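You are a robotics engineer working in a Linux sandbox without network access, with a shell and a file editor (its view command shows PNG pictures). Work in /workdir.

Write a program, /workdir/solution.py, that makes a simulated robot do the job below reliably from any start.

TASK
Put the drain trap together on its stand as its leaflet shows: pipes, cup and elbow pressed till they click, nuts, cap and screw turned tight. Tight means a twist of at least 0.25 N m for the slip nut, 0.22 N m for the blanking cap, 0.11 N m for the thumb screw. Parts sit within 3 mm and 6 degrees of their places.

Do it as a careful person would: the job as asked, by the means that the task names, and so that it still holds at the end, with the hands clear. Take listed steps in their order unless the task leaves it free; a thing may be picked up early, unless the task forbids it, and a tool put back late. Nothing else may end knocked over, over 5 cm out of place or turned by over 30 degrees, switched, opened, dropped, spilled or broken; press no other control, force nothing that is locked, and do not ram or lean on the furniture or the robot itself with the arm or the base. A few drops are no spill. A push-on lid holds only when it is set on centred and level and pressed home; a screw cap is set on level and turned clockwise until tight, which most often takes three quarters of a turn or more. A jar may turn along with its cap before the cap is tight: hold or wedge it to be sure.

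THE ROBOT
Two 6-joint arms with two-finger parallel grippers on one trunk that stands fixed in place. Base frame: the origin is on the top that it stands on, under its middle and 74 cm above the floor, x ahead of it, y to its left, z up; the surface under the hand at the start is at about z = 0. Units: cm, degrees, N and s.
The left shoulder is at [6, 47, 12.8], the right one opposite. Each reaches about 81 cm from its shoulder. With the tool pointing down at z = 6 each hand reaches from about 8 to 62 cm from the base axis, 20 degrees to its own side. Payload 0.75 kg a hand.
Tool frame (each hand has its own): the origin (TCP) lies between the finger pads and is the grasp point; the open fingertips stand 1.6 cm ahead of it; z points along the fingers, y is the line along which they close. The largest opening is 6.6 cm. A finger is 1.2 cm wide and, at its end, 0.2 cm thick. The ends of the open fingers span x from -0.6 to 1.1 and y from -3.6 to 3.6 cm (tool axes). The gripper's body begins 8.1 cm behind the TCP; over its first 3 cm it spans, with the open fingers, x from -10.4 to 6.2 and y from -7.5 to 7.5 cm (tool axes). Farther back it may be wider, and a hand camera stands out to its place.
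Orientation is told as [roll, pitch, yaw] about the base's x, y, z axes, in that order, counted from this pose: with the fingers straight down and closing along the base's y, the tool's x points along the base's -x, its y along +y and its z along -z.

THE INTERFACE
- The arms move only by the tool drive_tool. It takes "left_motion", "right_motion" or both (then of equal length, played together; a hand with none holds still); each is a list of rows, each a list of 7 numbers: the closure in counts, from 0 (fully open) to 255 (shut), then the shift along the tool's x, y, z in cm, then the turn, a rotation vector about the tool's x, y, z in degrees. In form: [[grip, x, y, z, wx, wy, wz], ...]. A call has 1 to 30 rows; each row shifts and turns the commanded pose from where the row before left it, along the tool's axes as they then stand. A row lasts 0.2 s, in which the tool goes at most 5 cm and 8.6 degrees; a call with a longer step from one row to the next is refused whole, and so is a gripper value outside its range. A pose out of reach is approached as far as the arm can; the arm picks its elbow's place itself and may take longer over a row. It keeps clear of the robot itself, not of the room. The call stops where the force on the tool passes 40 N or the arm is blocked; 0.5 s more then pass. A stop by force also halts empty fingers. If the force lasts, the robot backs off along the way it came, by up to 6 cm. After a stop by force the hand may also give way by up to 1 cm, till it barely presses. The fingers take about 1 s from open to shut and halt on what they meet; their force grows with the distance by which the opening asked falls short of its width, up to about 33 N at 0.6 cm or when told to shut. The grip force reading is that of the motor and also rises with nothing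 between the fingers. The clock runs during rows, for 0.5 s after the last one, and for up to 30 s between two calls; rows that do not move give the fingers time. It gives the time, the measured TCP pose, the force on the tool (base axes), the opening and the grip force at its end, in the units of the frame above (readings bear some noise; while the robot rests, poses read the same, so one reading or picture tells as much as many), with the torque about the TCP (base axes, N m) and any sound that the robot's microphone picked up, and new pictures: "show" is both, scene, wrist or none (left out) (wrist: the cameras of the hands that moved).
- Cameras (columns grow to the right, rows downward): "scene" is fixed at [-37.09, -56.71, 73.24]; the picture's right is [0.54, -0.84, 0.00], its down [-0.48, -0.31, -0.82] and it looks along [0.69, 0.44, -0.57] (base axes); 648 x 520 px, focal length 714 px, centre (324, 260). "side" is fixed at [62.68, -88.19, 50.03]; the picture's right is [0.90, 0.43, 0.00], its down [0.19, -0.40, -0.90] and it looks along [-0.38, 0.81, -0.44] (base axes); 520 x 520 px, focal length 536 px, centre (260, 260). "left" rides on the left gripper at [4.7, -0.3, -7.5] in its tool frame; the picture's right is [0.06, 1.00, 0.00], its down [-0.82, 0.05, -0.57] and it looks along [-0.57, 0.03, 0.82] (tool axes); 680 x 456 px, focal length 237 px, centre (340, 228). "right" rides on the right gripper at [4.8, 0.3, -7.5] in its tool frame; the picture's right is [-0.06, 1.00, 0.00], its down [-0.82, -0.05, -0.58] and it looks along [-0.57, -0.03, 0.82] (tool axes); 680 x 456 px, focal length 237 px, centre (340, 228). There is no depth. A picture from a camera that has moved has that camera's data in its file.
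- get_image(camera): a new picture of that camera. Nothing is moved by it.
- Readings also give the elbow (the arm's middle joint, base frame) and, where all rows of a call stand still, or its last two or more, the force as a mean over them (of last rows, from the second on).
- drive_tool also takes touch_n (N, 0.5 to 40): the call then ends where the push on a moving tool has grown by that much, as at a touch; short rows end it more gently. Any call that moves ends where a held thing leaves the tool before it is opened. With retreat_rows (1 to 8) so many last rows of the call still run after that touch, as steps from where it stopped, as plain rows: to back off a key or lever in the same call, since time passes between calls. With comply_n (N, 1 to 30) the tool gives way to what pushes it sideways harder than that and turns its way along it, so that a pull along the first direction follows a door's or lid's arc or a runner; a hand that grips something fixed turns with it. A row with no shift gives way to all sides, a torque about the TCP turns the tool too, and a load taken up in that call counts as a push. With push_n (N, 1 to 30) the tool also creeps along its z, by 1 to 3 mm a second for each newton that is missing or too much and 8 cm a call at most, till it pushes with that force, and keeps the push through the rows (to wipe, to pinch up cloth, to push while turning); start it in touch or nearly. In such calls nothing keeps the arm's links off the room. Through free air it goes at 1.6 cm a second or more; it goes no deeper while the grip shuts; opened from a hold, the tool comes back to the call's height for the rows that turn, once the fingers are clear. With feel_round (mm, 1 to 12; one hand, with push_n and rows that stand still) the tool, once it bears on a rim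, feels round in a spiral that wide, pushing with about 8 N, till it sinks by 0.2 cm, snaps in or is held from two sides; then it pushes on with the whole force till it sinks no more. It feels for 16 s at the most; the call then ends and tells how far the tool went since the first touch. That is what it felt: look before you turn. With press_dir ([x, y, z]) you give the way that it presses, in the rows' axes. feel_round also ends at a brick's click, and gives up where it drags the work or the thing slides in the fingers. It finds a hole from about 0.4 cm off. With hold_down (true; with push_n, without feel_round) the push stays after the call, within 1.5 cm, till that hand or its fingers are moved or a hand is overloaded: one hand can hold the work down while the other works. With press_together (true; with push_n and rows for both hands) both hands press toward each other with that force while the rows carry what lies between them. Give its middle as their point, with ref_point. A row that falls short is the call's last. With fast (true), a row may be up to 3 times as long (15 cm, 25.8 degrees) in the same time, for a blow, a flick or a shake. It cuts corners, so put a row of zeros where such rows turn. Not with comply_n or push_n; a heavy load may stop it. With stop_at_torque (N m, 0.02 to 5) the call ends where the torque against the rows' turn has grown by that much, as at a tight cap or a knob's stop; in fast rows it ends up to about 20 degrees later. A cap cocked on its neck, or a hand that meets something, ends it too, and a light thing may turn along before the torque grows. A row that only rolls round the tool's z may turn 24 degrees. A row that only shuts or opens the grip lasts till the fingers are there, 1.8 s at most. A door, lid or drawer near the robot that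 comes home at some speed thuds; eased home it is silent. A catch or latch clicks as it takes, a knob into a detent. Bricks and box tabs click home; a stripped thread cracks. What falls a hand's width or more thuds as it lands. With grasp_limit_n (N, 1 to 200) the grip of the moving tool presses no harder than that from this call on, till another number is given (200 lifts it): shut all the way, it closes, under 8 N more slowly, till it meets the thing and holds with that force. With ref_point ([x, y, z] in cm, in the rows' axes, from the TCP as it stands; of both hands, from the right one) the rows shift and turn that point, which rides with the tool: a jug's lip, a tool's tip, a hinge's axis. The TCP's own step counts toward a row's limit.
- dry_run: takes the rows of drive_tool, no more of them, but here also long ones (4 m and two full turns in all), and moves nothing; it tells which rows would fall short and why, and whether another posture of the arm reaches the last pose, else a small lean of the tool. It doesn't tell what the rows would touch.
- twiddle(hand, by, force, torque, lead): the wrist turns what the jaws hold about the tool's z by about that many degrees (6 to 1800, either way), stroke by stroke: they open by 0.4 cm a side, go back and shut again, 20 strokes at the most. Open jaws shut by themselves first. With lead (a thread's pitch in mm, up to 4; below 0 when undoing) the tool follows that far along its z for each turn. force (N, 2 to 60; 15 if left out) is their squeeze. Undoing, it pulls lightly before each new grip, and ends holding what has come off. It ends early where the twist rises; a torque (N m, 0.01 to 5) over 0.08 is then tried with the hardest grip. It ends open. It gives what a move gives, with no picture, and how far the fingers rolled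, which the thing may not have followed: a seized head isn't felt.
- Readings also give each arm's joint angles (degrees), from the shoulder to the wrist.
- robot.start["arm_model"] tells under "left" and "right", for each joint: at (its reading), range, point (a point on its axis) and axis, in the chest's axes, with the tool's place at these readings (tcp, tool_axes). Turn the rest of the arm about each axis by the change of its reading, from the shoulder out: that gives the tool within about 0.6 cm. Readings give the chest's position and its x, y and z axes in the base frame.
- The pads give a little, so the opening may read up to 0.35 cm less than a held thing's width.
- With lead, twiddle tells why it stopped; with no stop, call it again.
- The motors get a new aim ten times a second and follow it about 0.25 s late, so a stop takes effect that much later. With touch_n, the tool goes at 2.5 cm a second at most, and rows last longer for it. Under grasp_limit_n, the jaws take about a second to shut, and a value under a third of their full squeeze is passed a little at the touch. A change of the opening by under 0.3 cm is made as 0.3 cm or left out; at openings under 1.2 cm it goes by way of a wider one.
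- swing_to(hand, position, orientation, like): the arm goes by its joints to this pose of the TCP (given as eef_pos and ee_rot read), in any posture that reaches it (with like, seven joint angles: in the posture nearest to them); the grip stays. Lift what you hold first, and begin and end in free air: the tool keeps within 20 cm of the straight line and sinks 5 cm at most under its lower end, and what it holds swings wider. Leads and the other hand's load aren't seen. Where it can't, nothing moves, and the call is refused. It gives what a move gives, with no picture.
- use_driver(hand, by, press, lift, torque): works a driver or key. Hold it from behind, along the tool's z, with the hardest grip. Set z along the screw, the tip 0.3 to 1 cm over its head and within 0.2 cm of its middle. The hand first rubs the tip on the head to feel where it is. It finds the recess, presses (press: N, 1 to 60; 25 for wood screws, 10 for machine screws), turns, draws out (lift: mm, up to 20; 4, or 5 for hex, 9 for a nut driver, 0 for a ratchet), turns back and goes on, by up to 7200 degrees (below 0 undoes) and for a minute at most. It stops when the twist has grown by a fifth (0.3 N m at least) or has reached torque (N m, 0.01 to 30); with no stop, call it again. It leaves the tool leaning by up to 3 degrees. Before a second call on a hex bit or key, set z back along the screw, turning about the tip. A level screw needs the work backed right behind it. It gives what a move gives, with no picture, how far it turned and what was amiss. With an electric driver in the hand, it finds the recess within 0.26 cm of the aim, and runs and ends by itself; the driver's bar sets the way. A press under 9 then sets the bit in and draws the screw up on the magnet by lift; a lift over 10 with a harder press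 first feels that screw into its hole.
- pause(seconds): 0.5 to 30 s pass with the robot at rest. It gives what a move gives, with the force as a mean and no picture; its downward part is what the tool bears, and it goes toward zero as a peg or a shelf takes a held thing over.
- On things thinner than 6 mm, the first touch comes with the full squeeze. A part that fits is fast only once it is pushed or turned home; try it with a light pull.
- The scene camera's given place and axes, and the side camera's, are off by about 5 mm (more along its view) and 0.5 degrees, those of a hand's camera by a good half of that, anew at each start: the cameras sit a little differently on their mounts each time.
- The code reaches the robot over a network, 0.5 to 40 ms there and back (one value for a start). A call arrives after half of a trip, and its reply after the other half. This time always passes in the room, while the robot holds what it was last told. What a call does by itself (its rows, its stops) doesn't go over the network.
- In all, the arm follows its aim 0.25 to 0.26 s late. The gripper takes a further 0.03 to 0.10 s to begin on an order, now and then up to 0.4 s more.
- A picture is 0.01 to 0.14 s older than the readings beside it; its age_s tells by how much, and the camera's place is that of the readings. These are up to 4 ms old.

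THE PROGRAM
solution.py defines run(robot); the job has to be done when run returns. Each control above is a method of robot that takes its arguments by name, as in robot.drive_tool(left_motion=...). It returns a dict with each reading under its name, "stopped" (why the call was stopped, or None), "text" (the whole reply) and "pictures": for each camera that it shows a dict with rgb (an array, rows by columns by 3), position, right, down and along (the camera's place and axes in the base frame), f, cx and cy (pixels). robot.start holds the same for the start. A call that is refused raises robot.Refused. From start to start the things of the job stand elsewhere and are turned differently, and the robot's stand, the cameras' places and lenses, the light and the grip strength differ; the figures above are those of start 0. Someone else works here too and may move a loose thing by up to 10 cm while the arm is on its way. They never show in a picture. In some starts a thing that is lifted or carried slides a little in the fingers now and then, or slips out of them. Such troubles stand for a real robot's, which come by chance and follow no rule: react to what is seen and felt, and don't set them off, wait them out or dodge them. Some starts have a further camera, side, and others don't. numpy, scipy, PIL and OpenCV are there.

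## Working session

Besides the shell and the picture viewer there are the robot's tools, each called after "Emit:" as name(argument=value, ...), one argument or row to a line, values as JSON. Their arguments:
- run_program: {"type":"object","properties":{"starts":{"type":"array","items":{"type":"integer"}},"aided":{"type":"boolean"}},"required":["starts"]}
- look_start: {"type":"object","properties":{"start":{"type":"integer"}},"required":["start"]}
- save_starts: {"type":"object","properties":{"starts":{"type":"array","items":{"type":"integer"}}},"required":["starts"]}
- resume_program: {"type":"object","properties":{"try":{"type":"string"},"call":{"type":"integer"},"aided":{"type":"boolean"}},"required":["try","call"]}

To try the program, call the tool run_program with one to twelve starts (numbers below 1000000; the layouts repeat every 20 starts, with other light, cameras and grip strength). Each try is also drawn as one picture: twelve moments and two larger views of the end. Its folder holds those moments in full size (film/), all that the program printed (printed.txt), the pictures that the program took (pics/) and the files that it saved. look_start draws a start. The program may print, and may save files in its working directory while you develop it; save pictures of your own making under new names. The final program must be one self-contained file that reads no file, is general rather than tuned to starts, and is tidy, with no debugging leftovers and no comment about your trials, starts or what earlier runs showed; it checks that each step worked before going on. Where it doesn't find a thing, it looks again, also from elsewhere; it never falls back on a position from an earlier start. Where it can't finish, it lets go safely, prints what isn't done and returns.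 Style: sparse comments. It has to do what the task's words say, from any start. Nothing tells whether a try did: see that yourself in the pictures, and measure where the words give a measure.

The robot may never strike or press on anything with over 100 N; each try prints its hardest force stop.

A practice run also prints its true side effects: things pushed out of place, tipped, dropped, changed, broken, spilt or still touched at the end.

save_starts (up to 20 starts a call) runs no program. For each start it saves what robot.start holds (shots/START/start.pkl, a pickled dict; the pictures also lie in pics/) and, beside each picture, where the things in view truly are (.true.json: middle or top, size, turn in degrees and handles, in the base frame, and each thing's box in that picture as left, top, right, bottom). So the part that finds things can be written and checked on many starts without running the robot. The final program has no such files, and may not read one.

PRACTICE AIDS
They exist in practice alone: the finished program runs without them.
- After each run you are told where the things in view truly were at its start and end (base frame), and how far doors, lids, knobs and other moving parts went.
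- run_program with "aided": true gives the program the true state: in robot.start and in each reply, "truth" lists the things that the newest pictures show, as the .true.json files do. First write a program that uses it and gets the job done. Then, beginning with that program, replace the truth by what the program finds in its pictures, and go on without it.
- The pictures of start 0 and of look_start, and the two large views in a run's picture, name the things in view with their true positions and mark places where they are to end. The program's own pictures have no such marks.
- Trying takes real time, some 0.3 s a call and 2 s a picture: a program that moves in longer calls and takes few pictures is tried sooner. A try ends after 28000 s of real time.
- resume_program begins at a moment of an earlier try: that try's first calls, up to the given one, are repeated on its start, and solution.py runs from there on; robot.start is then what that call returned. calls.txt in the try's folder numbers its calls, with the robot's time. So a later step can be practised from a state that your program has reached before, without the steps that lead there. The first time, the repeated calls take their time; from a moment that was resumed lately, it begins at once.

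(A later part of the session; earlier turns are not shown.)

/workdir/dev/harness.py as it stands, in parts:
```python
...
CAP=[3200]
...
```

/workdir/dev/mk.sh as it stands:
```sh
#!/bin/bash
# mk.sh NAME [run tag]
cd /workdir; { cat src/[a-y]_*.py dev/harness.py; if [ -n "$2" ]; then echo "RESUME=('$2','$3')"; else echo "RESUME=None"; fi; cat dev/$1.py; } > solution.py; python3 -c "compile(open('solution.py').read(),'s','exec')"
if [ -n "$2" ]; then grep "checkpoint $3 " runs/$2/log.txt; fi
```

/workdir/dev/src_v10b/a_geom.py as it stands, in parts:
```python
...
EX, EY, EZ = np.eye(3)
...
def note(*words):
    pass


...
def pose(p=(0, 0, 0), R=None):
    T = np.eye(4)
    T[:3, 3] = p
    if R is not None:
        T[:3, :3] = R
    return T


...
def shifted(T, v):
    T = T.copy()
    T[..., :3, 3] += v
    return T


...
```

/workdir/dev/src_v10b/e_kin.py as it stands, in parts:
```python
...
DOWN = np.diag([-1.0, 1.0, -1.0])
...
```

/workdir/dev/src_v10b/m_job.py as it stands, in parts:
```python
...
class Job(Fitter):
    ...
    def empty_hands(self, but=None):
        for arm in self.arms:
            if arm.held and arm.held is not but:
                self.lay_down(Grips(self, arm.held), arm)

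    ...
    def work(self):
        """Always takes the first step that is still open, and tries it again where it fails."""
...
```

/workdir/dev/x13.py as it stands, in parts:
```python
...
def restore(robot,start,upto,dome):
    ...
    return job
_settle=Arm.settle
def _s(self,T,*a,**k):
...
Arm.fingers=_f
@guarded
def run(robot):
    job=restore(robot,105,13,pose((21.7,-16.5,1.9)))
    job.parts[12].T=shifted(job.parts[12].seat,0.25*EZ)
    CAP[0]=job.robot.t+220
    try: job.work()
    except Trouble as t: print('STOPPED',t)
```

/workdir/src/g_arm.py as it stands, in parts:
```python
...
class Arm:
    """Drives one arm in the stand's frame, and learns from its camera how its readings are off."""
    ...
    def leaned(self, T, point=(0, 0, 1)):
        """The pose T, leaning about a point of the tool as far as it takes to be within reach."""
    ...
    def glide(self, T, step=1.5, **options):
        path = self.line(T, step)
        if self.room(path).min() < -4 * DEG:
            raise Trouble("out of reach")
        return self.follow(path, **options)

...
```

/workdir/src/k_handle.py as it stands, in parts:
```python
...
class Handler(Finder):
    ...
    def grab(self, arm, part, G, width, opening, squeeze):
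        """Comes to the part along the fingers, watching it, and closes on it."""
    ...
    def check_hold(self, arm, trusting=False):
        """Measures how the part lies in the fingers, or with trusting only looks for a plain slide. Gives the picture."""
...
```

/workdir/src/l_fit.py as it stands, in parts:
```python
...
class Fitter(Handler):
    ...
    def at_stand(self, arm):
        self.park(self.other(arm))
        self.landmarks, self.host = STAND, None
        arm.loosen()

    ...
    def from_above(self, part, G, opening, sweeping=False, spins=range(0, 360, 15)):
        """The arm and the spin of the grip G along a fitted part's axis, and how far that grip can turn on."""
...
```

```bash
cd /workdir; cat src/j_plan.py; cat src/f_parts.py
```

```text
# ---------------------------------------------------------------- choosing grips

HAND_OVER, RELAY = 2.0, 3.5
SPREAD_OPEN = 1.5


def rate(cell, arm, tools, width, solids, worth=None, graze=0.0):
    """What tool poses cost for nearness to the joints' limits and to obstacles."""
    joints = arm.inverse(tools)
    room = np.minimum(arm.room(joints), joints[:, 4] - 0.25)
    cost = np.full(len(tools), np.inf)
    stretch = np.maximum(np.linalg.norm(tools[:, :3, 3] - WRIST * tools[:, :3, 2] - arm.state[6:9], axis=1) - 57, 0)
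    use = (room > 0) & (True if worth is None else worth)
    for w in np.unique(width[use]):
        k = np.flatnonzero(use & (width == w))
        free = cell.free(arm, joints[k], solids, min(w, OPEN), False) + graze
        cost[k] = np.where(free > 0, 0.6 * np.exp(-free / 0.25) + 0.8 * np.exp(-room[k] / (8 * DEG)) + (stretch[k] / 2.2) ** 2, np.inf)
    return cost


def crowding(cell, tools, worth):
    """What tool poses cost for bringing the hand's body near the trap."""
    cost = np.zeros(len(tools))
    if worth.any():
        free = clearance(cell.trap_solids(), spread_over(tools[worth], BODY_BALLS[:, :3]), BODY_BALLS[:, 3], 5.0)
        cost[worth] = 4 * np.exp(-np.maximum(free, 0) / 1.5)
    return cost


class Grips:
    """The ways to hold one part: tool poses in its frame, and what each costs from there to its seat."""

    def __init__(self, cell, part):
        self.cell, self.part = cell, part
        G = np.array([F @ pose((0, 0, 0.5 * abs(math.sin(tilt)) * bool(part.sink)), DOWN @ turns(1, tilt))
                      @ pose((0.11 * (0.1 - depth) - 0.12, 0, -depth))
                      for F, _, depth in part.holds for tilt in part.tilts])
        width = np.repeat([w for _, w, _ in part.holds], len(part.tilts))
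        balls = np.array([[apply(T @ pose((0, 0, -back)), hand_balls(w + 0.5)[0]) for back in np.arange(6) * 0.6] for T, w in zip(G, width)])
        fits = clearance(part.solids(np.eye(4)), balls, hand_balls(0)[1]).min(1) > -0.02
        self.G, self.width = G[fits], width[fits]
        self.shallow = np.repeat([2 * max(depth - part.holds[0][2], 0) for _, _, depth in part.holds], len(part.tilts))[fits]
        self.spun = np.array([pose(R=turns(2, a)) for a in part.spins])
        self.outlook = {arm: self.seat_costs(arm, self.G, self.width).min(1) + self.shallow for arm in cell.arms}
        self.fitter = min(cell.arms, key=lambda arm: self.outlook[arm].min())
        self.relay = RELAY + self.outlook[self.fitter].min()
        for _ in range(0 if part.sink else 2):
            self.outlook = {arm: np.minimum(self.outlook[arm], self.via(self.outlook[cell.other(arm)], self.outlook[arm])) for arm in cell.arms}

    def seat_costs(self, arm, G, width):
        """For each grip and spin, the cost of taking the part down onto its seat."""
        part, solids = self.part, self.cell.obstacles(but=[self.part])
        tools = (shifted(part.seat, (part.start + 0.25) * EZ) @ self.spun @ G[:, None]).reshape(-1, 4, 4)
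        width, tilt = np.repeat(width, len(self.spun)), np.arccos(np.clip(-tools[:, 2, 2], -1, 1))
        cost = np.where(tilt < part.lean, 3.4 * tilt + 2.5 * (tilt / part.lean) ** 2, np.inf)
        if part.kind == "push":
            cost += np.linalg.norm(spread_over(tools, 0.8 * EZ[None])[:, 0, :2] - part.seat[:2, 3], axis=1) ** 2
        if part.slender and part.torque:
            cost += 0.25 * (arm.inverse(tools)[:, 5] - LIMITS[5, 0])
        for share, T, lenient in ((1, tools, 5 * DEG), (0.5, shifted(tools, (part.lift - part.start) * EZ), 8 * DEG)):
            for k in np.flatnonzero(np.isfinite(cost)):
                leaned = arm.leaned(T[k])
                T[k], cost[k] = leaned, cost[k] + (apart(leaned, T[k])[1] / lenient) ** 2 * (1 if part.slender and part.torque else 3)
            cost += share * rate(self.cell, arm, T, width + 0.8, solids, cost < 14)
        return cost.reshape(len(G), -1)

    def meeting(self, G, width, among=slice(None)):
        """For a hand that holds the part by G, the cost of the other hand's coming to each grip and spin."""
        solids = hand_solids(G, width) + hand_solids(G, min(width + 1, OPEN))[-2:]
        grips, widths = self.G[among], self.width[among]
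        cost = np.empty((len(grips), len(self.spun)))
        for w in np.unique(widths):
            centres, radii = hand_balls(min(w + SPREAD_OPEN, OPEN))
            tools = (self.spun @ grips[widths == w][:, None]).reshape(-1, 4, 4)
            free = clearance(solids, spread_over(tools, centres), radii, 1.5).reshape(-1, len(self.spun))
            cost[widths == w] = np.where(free > 0.25, HAND_OVER + 1.5 * np.exp(-free / 0.5), np.inf)
        return cost

    def via(self, onward, beaten):
        """For each grip, the cost of passing the part on to the other hand and of what that has left to do."""
        best = np.argsort(onward)[:6]
        return self.shallow + [(self.meeting(G, width, best).min(1) + onward[best]).min() if onward.min() + HAND_OVER < rival else np.inf
                               for G, width, rival in zip(self.G, self.width, beaten)]

    def pick(self, arms, shun=()):
        """The best arm, grip and opening for taking the part from where it lies."""
        part, best = self.part, (np.inf,)
        grips = (self.spun @ self.G[:, None]).reshape(-1, 4, 4)
        tools, width = part.T @ grips, np.repeat(self.width, len(self.spun))
        lean, slant = np.arccos(np.clip(-tools[:, 2, 2], -1, 1)), np.abs(tools[:, 2, 1])
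        solids = self.cell.obstacles(but=[part])
        for arm in arms:
            onward = np.minimum(np.repeat(self.outlook[arm], len(self.spun)), self.relay + 0.5 if part.T[2, 2] > 0.5 and len(arms) > 1 else 30)
            for spare, graze, penalty in ((SPREAD_OPEN, 0, 0), (0.8, 0, 0.8), (SPREAD_OPEN, 0.3, 7), (0.6, 0.3, 8)):
                cost = rate(self.cell, arm, tools, width + spare, solids,
                            (lean < 62 * DEG) & (slant < 0.62) & (onward + penalty < best[0]), graze)
                cost += 0.5 * rate(self.cell, arm, tools @ pose((0, 0, -5)), width + spare, solids, np.isfinite(cost))
                cost += 0.5 * rate(self.cell, arm, tools, width - 0.3, solids, np.isfinite(cost), graze)
                cost += onward + penalty + 0.7 * lean ** 2 + 1.5 * slant
                if part.sink and part.T[2, 3] > 1.7:    # on its peg a ring rocks, except where the bar bears it
                    cost += 0.5 * np.abs(spread_over(tools, 1.5 * EZ[None])[:, 0, 0] - part.T[0, 3])
                for hand, T in shun:
                    cost += 2.0 * (hand is arm) * np.exp(-np.linalg.norm(tools[:, :3, :3] - T[:3, :3], axis=(1, 2)) ** 2 / 0.3)
                k = int(np.argmin(cost))
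                if cost[k] < best[0]:
                    best = cost[k], arm, grips[k], width[k], min(width[k] + spare, OPEN)
        if not np.isfinite(best[0]):
            raise Trouble("no grip reaches the " + part.name)
        return best[1:]

    def exchange(self, giver):
        """Where the giver is to hold the part, and the grip by which the other hand takes it."""
        cell, taker, held = self.cell, self.cell.other(giver), inv(self.part.in_hand)
        cost = self.meeting(held, giver.gap + 0.15) + np.minimum(self.outlook[taker], 30)[:, None]
        count = 2000
        places = np.tile(np.eye(4), (count, 1, 1))
        places[:, :3, :3] = (turns(2, cell.rng.uniform(-4, 4, count)) @ turns(1, np.arccos(cell.rng.uniform(0, 1, count)))
                             @ turns(2, cell.rng.uniform(-4, 4, count)) @ DOWN)
        middle = (giver.state[7] + taker.state[7]) / 2
        places[:, :3, 3] = cell.rng.uniform((-15, middle - 12, 7), (12, middle + 12, 18), (count, 3))
        solids, best = cell.obstacles(but=[self.part]), (np.inf,)
        giving = rate(self.cell, giver, places, np.full(count, giver.gap), solids) + 0.12 * places[:, 2, 3]
        giving += 0.5 * rate(self.cell, giver, places @ pose((0, 0, -6)), np.full(count, giver.gap + 1), solids, np.isfinite(giving))
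        giving[clearance(solids, spread_over(places @ self.part.in_hand, self.part.skin[::3]), far=3.0) < 2.5] = np.inf
        giving += crowding(cell, places, np.isfinite(giving))
        cost += cell.rng.uniform(0, 0.3, cost.shape)
        for tried, k in enumerate(np.argsort(cost, axis=None)[:150]):
            i, j = np.unravel_index(k, cost.shape)
            if cost[i, j] + giving.min() + 0.05 * tried >= best[0]:
                break
            G, width = self.spun[j] @ self.G[i], np.full(count, self.width[i] + SPREAD_OPEN)
            tools = places @ self.part.in_hand @ G
            total = cost[i, j] + giving + rate(self.cell, taker, tools, width, solids, np.isfinite(giving))
            total += 0.5 * rate(self.cell, taker, tools @ pose((0, 0, -6)), width, solids, np.isfinite(total))
            total += crowding(cell, tools, total < best[0])
            for n in np.argsort(total)[:4]:
                if total[n] < best[0] and cell.free(taker, taker.inverse(tools[n][None] @ pose((0, 0, -6))),
                                                    cell.arm_solids(giver, giver.inverse(places[n])))[0] > 1:
                    best = total[n], places[n], G, self.width[i]
        note("exchange", best[0], tried)
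        if not np.isfinite(best[0]):
            raise Trouble("the %s cannot be passed to the other hand" % self.part.name)
        return best[1:]

    def free_spot(self, arm, taker=None):
        """The tool pose in which this hand can set the held part down on free, level ground, and how the part will lie."""
        cell, part, count = self.cell, self.part, 3000
        flat = [R for R in postures(part) if wobble(part, pose((10, 20, resting(part, R, (10, 20))), R)) < 0.1 and R[2, 2] > -0.7]
        flat += [np.eye(3)] * (0 if part.stands else 8)    # held by its head, the screw can only be stood on its tip and left to lean over
        rests = np.tile(np.eye(4), (count, 1, 1))
        rests[:, :3, :3] = turns(2, cell.rng.uniform(-4, 4, count)) @ np.array(flat)[cell.rng.integers(len(flat), size=count)] @ self.spun[
            cell.rng.integers(len(self.spun), size=count), :3, :3]
        rests[:, :2, 3] = xy = cell.rng.uniform((-18, -25), (16, 25), (count, 2))
        around = ground(xy[:, None] + (part.size + 0.7) * np.array([(1, 1), (1, -1), (-1, 1), (-1, -1)]))
        places, lean, way = rests.copy(), cell.rng.choice([0, 0, 12, 25], count) * DEG, turns(2, cell.rng.uniform(-4, 4, count))
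        places[:, :3, :3] = way @ turns(1, lean) @ np.swapaxes(way, 1, 2) @ rests[:, :3, :3]
        for T in (rests, places):
            T[:, 2, 3] = around[:, 0] - (T[:, 2, :3] @ part.skin.T).min(1)
        solids, tools = cell.obstacles(but=[part]), places @ inv(part.in_hand)
        drop = np.maximum(around[:, 0] - spread_over(tools, hand_balls(arm.gap + 1.3)[0])[:, :, 2].min(1), 0)
        tools = shifted(tools, drop[:, None] * EZ)
        room = clearance([solid for solid in solids if solid[0] not in (BOARD, TABLE)], spread_over(places, part.skin[::2]), far=3.0)
        width, level = np.full(count, arm.gap + 1.3), np.ptp(around, axis=1) == 0
        cost = rate(cell, arm, shifted(tools, 0.3 * EZ), width, solids, level & (room > 1.2) & (drop < 1.5) & (tools[:, 2, 2] < -0.3))
        cost += (rate(cell, arm, shifted(tools, 3 * EZ), width, solids, np.isfinite(cost))
                 + 3 * drop + 8 * lean + 2 * np.maximum(tools[:, 2, 2] + 0.7, 0))
        cost += 0.3 * (3 - room) + 0.7 * (around[:, 0] == 0) + (rests[:, 2, 2] < 0.9) * (part.half < 2.5) + 0.02 * np.abs(xy[:, 1])
        cost += 6 * (rests[:, 2, 2] > 0.9) * (not part.stands)
        if taker:
            cost += (np.maximum(np.linalg.norm(xy - taker.state[6:8], axis=1) - 53.5, 0) / 1.7) ** 2
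        if not np.isfinite(cost.min()):
            raise Trouble("there is no free spot for the " + part.name)
        return tools[np.argmin(cost)], rests[np.argmin(cost)]


# ---------------------------------------------------------------- the stand and the parts

BOARD_TOP = 0.9
INLET, OUTLET, BRANCH = np.array([0, 1.07, 10.95]), np.array([0, -7.46, 10.95]), np.array([0, 8.59, 9.48])
BOARD = Box((-8, -34, 0), (18, 34, BOARD_TOP), 1, 0.3)
PLATE = Box((-5, -12, BOARD_TOP), (5, 12, 1.88), 1, 0.5)
SOCKET = [(0, -3.6, 0), (2.08, -3.6, 0), (2.08, -2.0, 0), (2.17, -2.0, 0.3), (2.17, -0.14), (2.06, 0, 0.4), (1.8, 0, 0.4),
          (1.64, -0.15), (1.64, -2.0, 0.4), (0, -2.0)]
SPOUT = [(0, -2.8, 0), (1.28, -2.8, 0), (1.28, -1.3, 0), (1.37, -1.25, 0), (1.37, -0.3, 0.3), (1.26, 0), (0.66, 0, 0.5),
         (0.66, 0.12, 0), (0.55, 0.23, 0.5), (0, 0.23)]
BEND = [(0, (INLET[1] + OUTLET[1]) / 2 + 4.265 * math.cos(a), 8.3 - 4.265 * math.sin(a)) for a in np.linspace(0, math.pi, 5)]
PIPEWORK = ([rod(a, b, 2.0) for a, b in zip(BEND, BEND[1:])] + [rod((0, 1, 5.6), (0, 9.4, 5.0), 1.2), rod((0, 8.6, 5), (0, 8.6, 7), 1.2),
            Box((-1.2, 7.2, 1.9), (1.2, 9.2, 4.2)), Box((-2.3, -4.6, 1.9), (2.3, -1.8, 3.6))])
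MOUTHS = [Lathe(SOCKET, pose(INLET)), Lathe(SOCKET, pose(OUTLET)), Lathe(SPOUT, pose(BRANCH))]
HOLDER = Lathe([(0, 0.9, 0), (0.98, 0.9, 0.3), (0.98, 2.2, 0.5), (0, 2.2)], pose((13.55, 0.05, 0)))
PEGS = [shape for y, r, bar in ((28, 1.45, 2.2), (-28, 1.45, 2.2), (20, 1.72, 3.0), (-20, 0.5, 1.45))
        for shape in (rod((-3.5, y, 0.9), (-3.5, y, 2.1), r), Box((-4.1, y - bar, 0.9), (-2.9, y + bar, 1.8)))]
LEAFLETS = Box((0, -64, -3), (12, 64, 29.8), at=pose((25.1, 0, 0), turns(1, math.atan(0.5))))
BASKET = Box((-10.2, -71, 0), (21.4, -44, 8.5))
TABLE, WALL = Box((-60, -120, -9), (60, 120, 0)), Box((-60, 64, 0), (60, 90, 120))
MOUTH_SOLIDS = place(MOUTHS, np.eye(4))
STAND = place([PLATE], np.eye(4)) + MOUTH_SOLIDS
LANDMARKS = place([BOARD, HOLDER], np.eye(4)) + STAND
SCREENS = place(PIPEWORK, np.eye(4))
ROOM = place(PEGS + [TABLE, WALL, LEAFLETS, BASKET, Box((-5, -66, 8), (16, -49, 12))], np.eye(4))


PEGGED = [(name, pose((-3.5, y, z)))
          for name, y, z in (("branch washer", -20, 2.0), ("pipe seal", 28, 2.1), ("pipe seal", -28, 2.1), ("waste gasket", 20, 2.0))]
UNSEEN = place([Box((-9, -46, 0), (27, 46, 6.5)), Box((-4, -12, 0), (4, 12, 13))], np.eye(4))


def ground(P):
    """The height of what bears a loose part, under points P."""
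    x, y = P[..., 0], P[..., 1]
    z = np.where((np.abs(x - 5) < 13) & (np.abs(y) < 34), BOARD_TOP, 0)
    return np.maximum(np.where((np.abs(x) < 5) & (np.abs(y) < 12), 1.88, z), (x - 25.1) * 2)


class Part:
    """A part of the trap, with its frame at its middle and z up as it is fitted. Heights given here count from its foot.

    A hold is (height, width, depth of that spot in the fingers). The part is brought to its seat from the height
    lift above it, would catch on a rim at the height rim, and is let go at the height start."""

    def __init__(self, name, colour, kind, outline, holds, seat, lift, start=0.0, torque=0.0, squeeze=200):
        self.name, self.colour, self.kind, self.lift, self.start = name, colour, kind, lift, start
        self.torque, self.squeeze = torque, squeeze
        self.half = max(p[1] for p in outline) / 2
        self.radius = max(p[0] for p in outline)
        self.size = math.hypot(self.radius, self.half)
        self.shapes = [Lathe(outline, pose((0, 0, -self.half)))]
        self.skin = self.shapes[0].skin(0.9)
        self.seat = pose(np.add(seat, (0, 0, self.half)))
        self.spins = np.arange(24) * 15 * DEG
        self.holds = [(pose((0, 0, height - self.half)), width, depth) for height, width, depth in holds]
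        self.tilts, self.lean, self.sink = np.r_[-7, 7, np.arange(-165, 181, 15)] * DEG, 32 * DEG, 0.0
        self.T = self.in_hand = self.host = self.top = self.rim = None
        self.placed = self.done = self.slender = False
        self.stands = outline[1][0] > 0.5
        self.tried = []

    def finished(self):
        return self.done if self.kind in ("push", "thread") else self.placed

    def solids(self, T=None):
        return place(self.shapes, self.T if T is None else T)


def ring(inner, outer, thick):
    return [(inner, 0, 0.3), (outer, 0, 0.5), (outer, thick), (inner, thick)]


def pipe(length):
    return [(1.12, 0), (1.47, 0, 0.5), (1.6, 0.15, 0.5), (1.6, length - 1.2), (1.34, length - 1.2, 0.5), (1.34, length), (1.12, length)]


def make_seal(mouth, length):
    """A seal is too soft to be held across; it is pinched by its wall."""
    seal = Part("pipe seal", "blue", "ring", ring(1.66, 2.05, 0.6), [], mouth, length - 1.2, length - 1.85)
    seal.holds = [(pose((0, y, 0.25)), 0.38, 1.56) for y in (-1.85, 1.85)]
    seal.tilts, seal.sink = np.array([-21, -14, -7, 0, 7, 14, 21]) * DEG, 0.45
    return seal


def make_gasket():
    gasket = Part("waste gasket", "black", "ring", ring(2.06, 2.87, 0.4), [], INLET + 9 * EZ, 1.5, 0.3, squeeze=12)
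    gasket.holds = [(pose((0, y, 0.35)), 0.8, 1.56) for y in (-2.45, 2.45)]
    gasket.tilts, gasket.sink = np.arange(-12, 13, 6) * DEG, 0.55
    return gasket


def make_elbow():
    outline = [(0, 1.2), (1.4, 1.2, 0), (1.4, 0), (1.76, 0), (1.76, 2.05, 0.4), (1.76, 3.9, 0.5), (1.05, 4.6, 0.7), (0, 4.6)]
    elbow = Part("outlet elbow", "grey", "push", outline, [(3.0, 3.52, 0.6)], OUTLET + 3 * EZ, 2.2)
    spout = pose((0, 0, 2.9 - elbow.half), align(EZ, EX))
    elbow.shapes.append(Lathe([(0, 1, 0), (1.5, 1, 0), (1.5, 3.22), (1.25, 3.22), (1.25, 1.9, 0), (0, 1.9)], spout))
    elbow.skin = np.vstack([shape.skin(0.9) for shape in elbow.shapes])
    spots = [(elbow.holds[0][0], 3.52, 0.6, 180), (pose((0, 0, 0.7 - elbow.half)), 3.52, 0.6, 30), (spout @ pose((0, 0, 2.7)), 3.0, 0.6, 30),
             (pose((0, 0, 0.45 - elbow.half)), 3.52, 0.95, 30), (spout @ pose((0, 0, 2.9)), 3.0, 0.95, 30)]
    elbow.holds = [(F @ pose(R=turns(2, a * DEG)), width, depth) for F, width, depth, step in spots for a in range(0, 360, step)]
    elbow.seat[:3, :3], elbow.spins = turns(2, -math.pi / 2), np.zeros(1)
    return elbow


def make_parts():
    nut = [(2.23, 0), (2.6, 0), (2.6, 1.97), (1.64, 1.97), (1.64, 1.7, 0.3), (2.23, 1.7, 0)]
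    cap = [(0, 1.4), (1.42, 1.4, 0), (1.42, 0), (1.78, 0), (1.78, 1.75, 0.7), (1.65, 1.88, 0.5), (0, 1.88)]
    cup = [(0.34, 1.3, 0), (1.38, 1.3, 0), (1.38, 0), (1.79, 0), (1.79, 2.17, 0.3), (2.69, 2.17), (2.69, 4.0), (1.97, 4.0, 0.3),
           (2.0, 4.24, 0.5), (1.83, 4.24), (1.83, 2.7, 0.5), (0.34, 2.7)]
    flange = [(0.41, 0, 0.3), (1.655, 0), (1.655, 1.3, 0.3), (2.825, 1.3, 0.5), (2.825, 1.6), (1.505, 1.6), (1.505, 0.35, 0.3), (0.41, 0.35)]
    dome = [(0, 3.3), (1.14, 3.3, 0), (1.14, 0), (1.45, 0, 0.4), (1.45, 1.38), (1.45, 3.15, 0.4), (1.45, 3.58), (1.26, 3.8), (0, 3.8)]
    screw = [(0, 0), (0.28, 0), (0.28, 1.08, 0.3), (0.6, 1.08), (0.6, 2.5, 0.3), (0.85, 2.5), (0.85, 4.1), (0, 4.1)]
    stacks = ((INLET, 8.2), (OUTLET, 6.2))
    parts = [Part("branch washer", "red", "ring", ring(0.73, 1.27, 0.4), [(0.2, 2.54, 1.1), (0.2, 2.54, 1.42)], BRANCH, 1.5, squeeze=5),
             Part("long pipe", "white", "push", pipe(8.2),
                  [(z, 3.2, 0.6) for z in (6.0, 4.6, 3.0, 1.4)] + [(z, 3.2, 1.15) for z in (5.6, 1.6)], INLET - 2 * EZ, 3.0),
             Part("short pipe", "grey", "push", pipe(6.2),
                  [(z, 3.2, 0.6) for z in (4.0, 2.7, 1.2)] + [(z, 3.2, 1.15) for z in (3.9, 1.2)], OUTLET - 2 * EZ, 3.0),
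             Part("blanking cap", "black", "thread", cap, [(1.05, 3.5, 0.8), (1.3, 3.5, 1.1)], BRANCH - EZ, 2.6, 0.95, 0.22),
             *[make_seal(mouth, length) for mouth, length in stacks],
             *[Part("slip nut", "white", "thread", nut, [(1.1, 5.1, 0.8), (1.3, 5.1, 1.1)], mouth - 1.1 * EZ,
                    length + 0.1, length - 4.5, 0.25) for mouth, length in stacks],
             Part("waste cup", "white", "push", cup, [(3.1, 5.34, 0.7), (1.0, 3.6, 0.7)], INLET + 5 * EZ, 2.2),
             make_elbow(),
             make_gasket(),
             Part("waste flange", "metal", "lay", flange, [(1.45, 5.7, 1.1), (0.5, 3.36, 0.9)], INLET + 8.1 * EZ, 2.5, 0.4),
             Part("thumb screw", "brass", "thread", screw, [(3.4, 1.74, 0.9), (3.4, 1.74, 1.2), (1.8, 1.2, 1.25)],
                  INLET + 7.35 * EZ, 2.1, 0.6, 0.11),
             Part("strainer dome", "metal", "lay", dome, [(2.8, 2.9, 0.7), (1.2, 2.9, 0.7), (2.6, 2.9, 1.15)], INLET + 8.4 * EZ, 4.0, 0.2)]
    for k, host in ((4, 1), (5, 2), (6, 1), (7, 2), (8, 1), (9, 2), (10, 8), (11, 8), (12, 11), (13, 11)):
        parts[k].host = parts[host]
    for k, top in ((1, 7.0), (2, 5.0), (8, 2.7), (9, 4.6), (11, 0.35), (12, 4.1), (13, 3.8)):
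        parts[k].top = (top, 3.7, True) if k < 3 else (top, 0.5, False)
    for k, rim in ((1, 2.0), (2, 2.0), (8, 1.2), (9, 1.2), (10, None), (11, 1.15), (12, 1.05), (13, 1.3)):
        parts[k].rim, parts[k].lean = rim, (7 if k == 12 else 17) * DEG
    parts[1].slender = parts[2].slender = parts[12].slender = True
    for part in parts:
        grid = np.random.default_rng(0).uniform(-part.size, part.size, (20000, 3))
        part.balance = grid[clearance(part.solids(np.eye(4)), grid[:, None]) < 0].mean(0) * ((1, 0, 1) if len(part.spins) == 1 else EZ)
    return parts
```

```bash
cd /workdir; python3 - <<'E'
s=open('dev/x13.py').read()
i=s.index('_settle=Arm.settle')
t=s[:i]+'''
@guarded
def run(robot):
    job=restore(robot,105,13,pose((21.7,-16.5,1.9)))
    screw=job.parts[12]
    screw.T=shifted(screw.seat,0.25*EZ)
    CAP[0]=job.robot.t+520
    F,width,depth=screw.holds[0]
    arm,G,_=job.from_above(screw,F@pose((0,0,depth+0.35),DOWN),width+1.3)
    job.at_stand(arm)
    job.grab(arm,screw,G,width,width+1.3,200)
    arm.glide(arm.leaned(shifted(arm.tool,3.5*EZ)),0.6,rest=1)
    screw.placed=False
    job.check_hold(arm)
    note('!lifted',screw)
    job.empty_hands()
    note('!laid',screw)
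    job.parts[13].placed=job.parts[13].done=False
    steps=job.steps
    job.steps=lambda: steps()[:-2]
    job.check_over=lambda: True
    job.steps=lambda: steps()[:-2]+[(job.place,screw)]
    try: job.work()
    except Trouble as t: print('STOPPED',t)
'''
open('dev/x14.py','w').write(t)
E
dev/mk.sh x14
```

```text
(no output)
```

Emit:
resume_program(
  try="044_start105",
  call=1035,
  aided=true,
)

```text
start 105: the program ran to its end; ended at 2219 s after 302 calls; force stops 1, the hardest at 40 N; side effects: none; picture: runs/048_start105/film.png
truly, at the start (base frame, cm): pipe seal middle [28.8, 27.5, 2.1], turned -90.0 degrees; pipe seal middle [28.8, -28.5, 2.1], turned -90.0 degrees; branch washer middle [28.8, -20.5, 2.0], turned -90.0 degrees; waste gasket middle [28.8, 19.5, 2.0], turned -90.0 degrees; waste flange middle [51.1, -4.9, 1.4], turned 178.0 degrees; strainer dome middle [53.8, -17.0, 1.9], turned 14.0 degrees; long pipe middle [35.4, 18.8, 2.4], turned 165.0 degrees; short pipe middle [44.6, -14.3, 2.4], turned -101.0 degrees; slip nut middle [42.7, 29.9, 1.9], turned 100.0 degrees; slip nut middle [37.3, -28.5, 1.9], turned -90.0 degrees; outlet elbow middle [49.0, -34.4, 2.5], turned -114.0 degrees; blanking cap middle [47.8, -20.7, 1.9], turned 140.0 degrees; waste cup middle [53.5, 31.8, 2.3], turned -179.0 degrees; thumb screw middle [53.9, 3.4, 0.9], turned 166.0 degrees; trap stand middle [32.3, -0.5, 5.9], turned -90.0 degrees; trap parts board middle [37.3, -0.5, 1.1], turned -90.0 degrees
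truly, at the end (base frame, cm): pipe seal middle [31.8, -1.7, 11.2], turned 81.0 degrees; waste gasket middle [43.7, 9.5, 1.1], turned -52.0 degrees; waste flange middle [54.1, -0.8, 0.8], turned -107.0 degrees; strainer dome middle [53.8, -17.0, 1.9], turned 14.0 degrees; long pipe middle [47.1, 1.7, 2.9], turned -12.0 degrees; short pipe middle [31.6, -10.2, 12.0], turned 179.0 degrees; slip nut middle [31.7, -1.7, 10.9], turned -103.0 degrees; slip nut middle [31.6, -10.2, 10.9], turned -67.0 degrees; outlet elbow middle [31.6, -10.9, 16.2], turned -91.0 degrees; blanking cap middle [31.9, 5.8, 9.4], turned -125.0 degrees; waste cup middle [48.7, 6.5, 3.5], turned -23.0 degrees; thumb screw middle [31.8, -1.6, 11.0], turned 167.0 degrees; trap stand middle [31.7, -2.7, 5.9], turned -91.0 degrees; trap parts board middle [36.9, -2.7, 1.1], turned -91.0 degrees; yellow t-shirt middle [36.9, -55.7, 3.7], its own corners (two of the hem, then the upper outer ends) [[37.3, -63.6, 0.6], [36.5, -56.4, 0.6], [46.7, -50.8, 0.6], [29.2, -61.2, 0.6]], the middle of its top edge [39.2, -47.3, 1.0], 21% lying open; washing basket middle [37.8, -56.0, 4.0], turned 0.0 degrees
Trouble: the thumb screw does not lie as it did.
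Trouble: the thumb screw does not sit in its place.
Trouble: the thumb screw is not to be found.
TIMEOUT; open: ['thumb screw', 'strainer dome']
```

```bash
cd /workdir; cut -c1-230 runs/048_start105/log.txt | head -120
```

```text
#6 watch left thumb screw sure 0.58 score 0.79 n51 [ 0.  0. -0.] [ 0. -0.  0.]
#8 watch left thumb screw sure 0.58 score 0.44 n67 [-0.03 -0.05 -0.01] [ 0.2 -0.7 -0. ]
#17 grab 0.21 1.67 1.74 F 33.6 0.0
#19 hold left thumb screw sure 0.46 score 0.37 n45 [-0.06  0.02  0.28] [-0.1 -0.9 -0. ] wide 0.44
#20 TRUE !lifted thumb screw [-0.4  0.9 24.5] tilt 5 yaw -46.00 believed [-0.14  1.08 24.21] tilt 7
#24 hold left thumb screw sure 0.62 score 0.50 n44 [-0.24  0.06 -0.69] [ 0.9 -7.  -0. ] wide 0.67
#24 slid [-0.51 -0.03 -0.72] [  3.1 -14.5   1.6]
#27 hold left thumb screw sure 0.55 score 0.32 n20 [ 0.53 -0.02  0.21] [-0.3 -7.5 -0.4] wide 0.65
#27 slid [-0.66 -0.   -0.97] [ -1.7 -11.   -1.1]
#29 hold left thumb screw sure 0.24 score 0.60 n39 [-0.14  0.01 -0.02] [ 0.  -1.2 -0. ] wide 0.62
   #30 t1754 drive_tool : stopped in row 16 (left hand): the force on the tool passed its limit at 40 N (the readings are from after the stop)
#33 watch left thumb screw sure 0.22 score 0.24 n44 [ 0.5  -0.17 -0.02] [-2.2  1.4 -1.5]
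#33 TRUE !laid thumb screw [17.7 13.1  6.4] tilt 124 yaw -174.00 believed [10.73  2.69  1.69] tilt 93
#37 watch left thumb screw sure 0.40 score 0.10 n106 [ 0.41  0.69 -0.09] [-5.   2.7  1.9]
#37 confirm -14.02 -12.92
#37 TRUE TROUBLE the thumb screw does not lie as it did thumb screw unknown [14.6 16.   1.8] 
#45 relocked 0.25 0.53 [-0.1   2.14 -0.  ]
#59 relocked 0.22 0.56 [1.28 1.47 0.01]
#71 spot [ 15.6 -42.8   3.7] sure 0.00 {}
#73 spot [ -6.4 -42.8   3.7] sure 0.00 {}
#75 spot [ 11.2 -42.8   1.5] sure 0.00 {}
#77 spot [ -4.  -42.8   0.4] sure 0.00 {}
#79 spot [  5.2 -42.4   3.7] sure 0.00 {}
#81 spot [ -0.  -42.4   3.7] sure 0.00 {}
#83 spot [ -8.8 -42.4   1.5] sure 0.00 {}
#85 spot [ 22.4 -14.    3.7] sure 0.00 {'strainer dome': np.float64(34.0)}
#87 spot [ 23.6 -12.8   1.5] sure 0.60 {'strainer dome': np.float64(37.5)}
#89 spot [22.  -2.   3.7] sure 0.71 {}
#91 spot [22.8  2.4  0.4] sure 0.64 {'strainer dome': np.float64(4.6)}
#93 spot [26.8  2.4  3.8] sure 0.76 {}
#96 spot [16.4  7.2  2.4] sure 0.76 {}
#98 spot [16.4  8.8  4.6] sure 0.64 {}
#101 spot [14.8 18.   1.9] sure 0.64 {'thumb screw': np.float64(21.6)}
#103 spot [26.  20.4  3.3] sure 0.00 {}
#105 spot [25.6 27.6  2.5] sure 0.00 {}
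#107 spot [24.8 29.2  3.7] sure 0.00 {}
#110 spot [24.  50.8  1.5] sure 0.00 {}
#112 spot [26.8 52.4  3.8] sure 0.00 {}
#112 TRUE found thumb screw 22 thumb screw [21.6  3.9  0.9] tilt 90 yaw 166.00 believed [14.81 18.43  1.67] tilt 92
#112 TRUE found strainer dome 38 strainer dome [ 21.5 -16.5   1.9] tilt 0 yaw 14.00 believed [ 22.27 -13.99   1.93] tilt 1
#115 watch left thumb screw sure 0.55 score 0.63 n106 [-0.02 -0.12 -0.08] [-1.5 -0.1 -0.5]
#115 confirm 13.58 12.91
#117 watch left thumb screw sure 0.35 score 0.59 n134 [0.03 0.02 0.02] [ 0.1  0.  -0.1]
#117 confirm 12.29 11.74
#119 grab 0.05 1.05 1.20 F 32.7 0.1
#121 hold left thumb screw sure 0.66 score 0.59 n59 [-0.26  0.    0.01] [0.7 1.6 1.2] wide 0.59
#121 options inf 5.28 inf
#121 exchange 7.14 10
#123 hold left thumb screw sure 0.41 score 0.54 n63 [-0.01  0.02  0.02] [-0.7 -0.3 -1.2] wide 0.55
#125 watch right thumb screw sure 0.61 score 0.61 n60 [-0.06 -0.19  0.19] [1.8 1.3 1. ]
#127 watch right thumb screw sure 0.72 score 0.52 n76 [-0.06  0.07  0.02] [0.6 0.6 0.7]
#129 grab 0.03 1.67 1.74 F 33.1 33.1
#132 hold right thumb screw sure 0.73 score 0.61 n59 [-0.01 -0.    0.37] [-0.3  5.3  0. ] wide 0.63
#133 options 4.13 8.15 inf
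#133 TRUE held thumb screw [ 9.4  7.2 10.6] tilt 69 yaw -157.00 believed [ 9.63  9.83 10.62] tilt 68
#136 hold right thumb screw sure 0.40 score 0.65 n61 [-0.04 -0.01  0.11] [ 0.2  0.7 -0. ] wide 0.65
#136 host waste flange sure 0.40 score 0.07 n170 [0.04 0.25 0.02]
#138 hold right thumb screw sure 0.38 score 0.60 n61 [ 0.01 -0.    0.  ] [ 0.   0.1 -0. ] wide 0.61
#143 hold right thumb screw sure 0.39 score 0.58 n61 [ 0. -0.  0.] [ 0.  0. -0.] wide 0.59
#147 hold right thumb screw sure 0.39 score 0.58 n61 [ 0. -0.  0.] [ 0.   0.1 -0. ] wide 0.59
#152 down 0.91 [-0.11  0.02  0.84] [-5.53 -8.32 -4.44]
#153 down 0.35 [-0.1  -0.03  0.3 ] [-1.64 -2.66 -0.01]
#155 down 0.10 [ 0.08  0.04 -0.02] [ 9.62 15.57  6.86]
#156 TRUE !touch thumb screw [-0.6 -1.2 20.6] tilt 1 yaw 170.00 believed [ 0.08  1.11 20.33] tilt 0
#158 hold right thumb screw sure 0.34 score 0.59 n41 [ 0.01 -0.    0.  ] [ 0.   0.4 -0. ] wide 0.57
#159 TRUE !down thumb screw [-0.6 -1.2 20.6] tilt 1 yaw 170.00 believed [-0.03  1.15 20.33] tilt 0
#163 spy right thumb screw sure 0.38 score 0.49 n68 -8.13 [ 0.37  0.3  -0.18] 1.69
#166 spy right thumb screw sure 0.48 score 0.06 n93 -16.55 [-0.06 -0.07  0.78] 4.29
#170 spy left thumb screw sure 0.47 score 0.18 n62 -11.39 [-0.17  0.39 -0.63] 1.85
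#170 TRUE TROUBLE the thumb screw does not sit in its place thumb screw unknown [-0.5 -1.1 11. ] 
#203 spot [  8.8 -43.6   0.3] sure 0.00 {}
#205 spot [  5.6 -42.4   3.7] sure 0.00 {}
#207 spot [ 15.2 -42.4   3.7] sure 0.00 {}
#209 spot [  8.4 -42.    0.4] sure 0.00 {}
#212 spot [ 22.  -14.    3.7] sure 0.81 {'strainer dome': np.float64(33.7)}
#214 spot [22.4  2.4  0.4] sure 0.63 {}
#216 spot [26.8  2.4  3.8] sure 0.62 {}
#218 spot [16.4  5.6  2.4] sure 0.63 {}
#221 spot [16.   8.4  4.6] sure 0.62 {}
#224 spot [22.8 20.4  3.7] sure 0.62 {}
#226 spot [26.8 26.   3.8] sure 0.77 {}
#229 spot [22.8 36.   3.7] sure 0.69 {}
#231 spot [24.4 36.   1.5] sure 0.69 {}
#234 spot [26.8 43.2  3.8] sure 0.00 {}
#236 spot [24.  44.   1.5] sure 0.00 {}
#238 spot [21.6 53.2  3.7] sure 0.00 {}
#240 spot [26.8 57.6  3.8] sure 0.00 {}
#240 TRUE found thumb screw 0 thumb screw unknown [21.6  3.9  0.9] 
#240 TRUE found strainer dome 34 strainer dome [ 21.5 -16.5   1.9] tilt 0 yaw 14.00 believed [ 22.19 -13.96   2.05] tilt 1
#269 TRUE found thumb screw 0 thumb screw unknown [21.6  3.9  0.9] 
#269 TRUE found strainer dome 34 strainer dome [ 21.5 -16.5   1.9] tilt 0 yaw 14.00 believed [ 22.19 -13.96   2.05] tilt 1
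#284 TRUE found thumb screw 0 thumb screw unknown [21.6  3.9  0.9] 
#284 TRUE found strainer dome 34 strainer dome [ 21.5 -16.5   1.9] tilt 0 yaw 14.00 believed [ 22.19 -13.96   2.05] tilt 1
#286 spy right thumb screw sure 0.51 score 0.12 n86 -12.83 [0.27 0.16 0.73] 0.43
#289 spy right thumb screw sure 0.53 score 0.14 n103 -13.80 [0.2  0.2  1.95] 2.71
#291 spy right thumb screw sure 0.56 score 0.06 n63 -12.95 [-0.01  0.13 -0.02] 1.10
#291 TRUE TROUBLE the thumb screw is not to be found thumb screw unknown [-0.5 -1.1 11. ] 
#299 spy left blanking cap sure 0.47 score 0.58 n125 2.29 [-0.01  0.02  0.06] 0.28
#301 spy left waste flange sure 0.43 score 0.11 n165 -7.11 [0.13 0.13 0.15] 5.39
```

View /workdir/runs/048_start105/film.png

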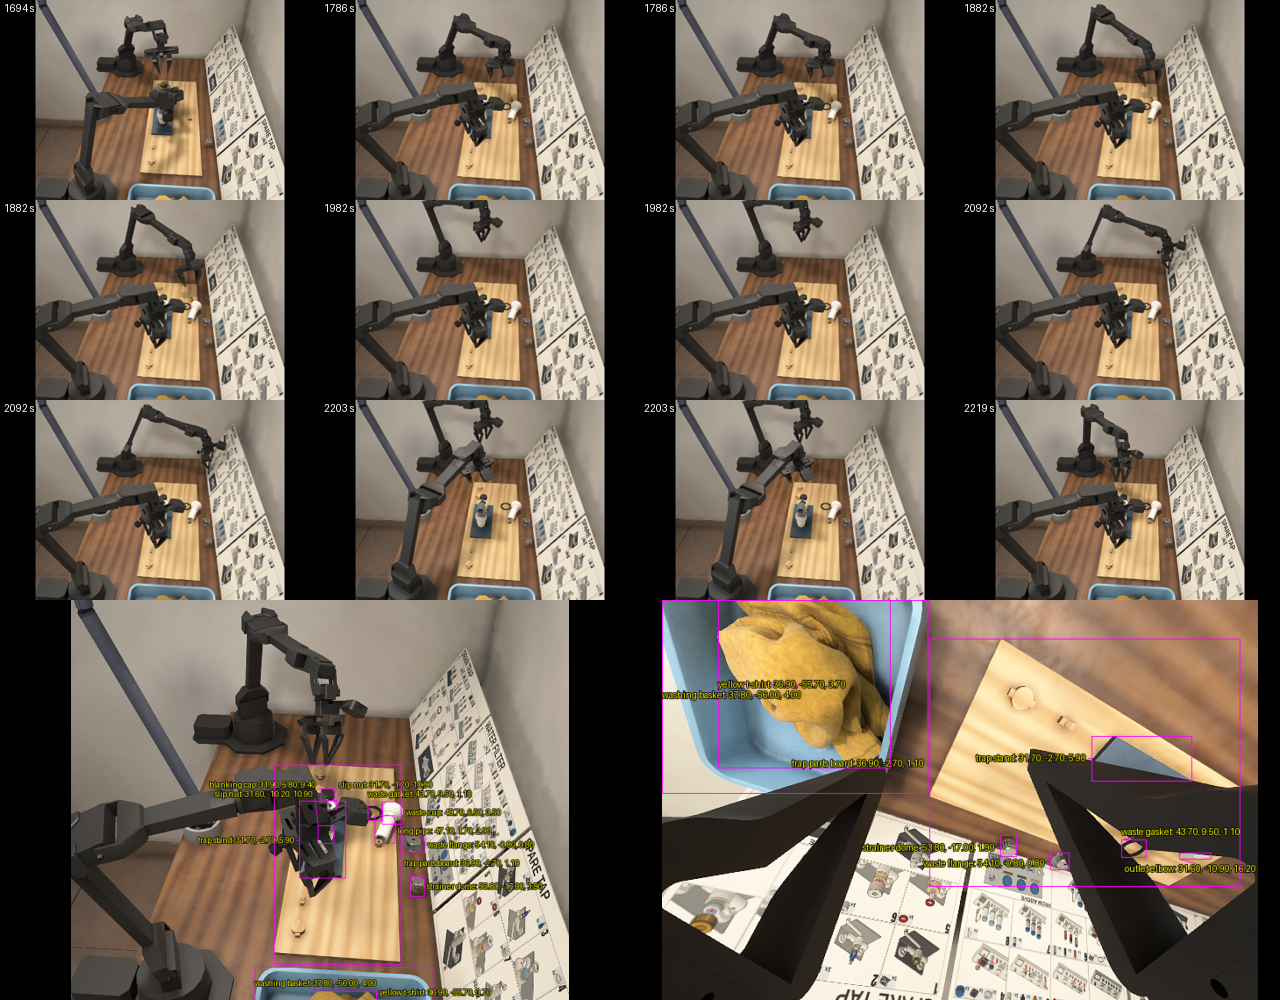

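```bash
cd /workdir; dev/mk.sh x10; cd dev; (timeout 500 python3 mock2.py 7 0.3 2>&1 | tail -5); grep -c "step done" /tmp/mock7/log.txt; cd ..; python3 dev/final.py; cp solution.py dev/final_v11.py; cp -r src dev/src_v11; wc -l solution.py; grep -n -E "note\(|open\(|pickle|# dev|truth" solution.py; python3 -m pyflakes solution.py 2>/dev/null | head
```

```text
Trouble: the branch washer has slipped out of the fingers.
Trouble: the long pipe does not lie as it did.
Trouble: the slip nut is not to be seen.
calls 537
16
unused in edges {'eye'}
never used: ['__init__', 'run']
2374 lines, longest 144
2374 solution.py
```

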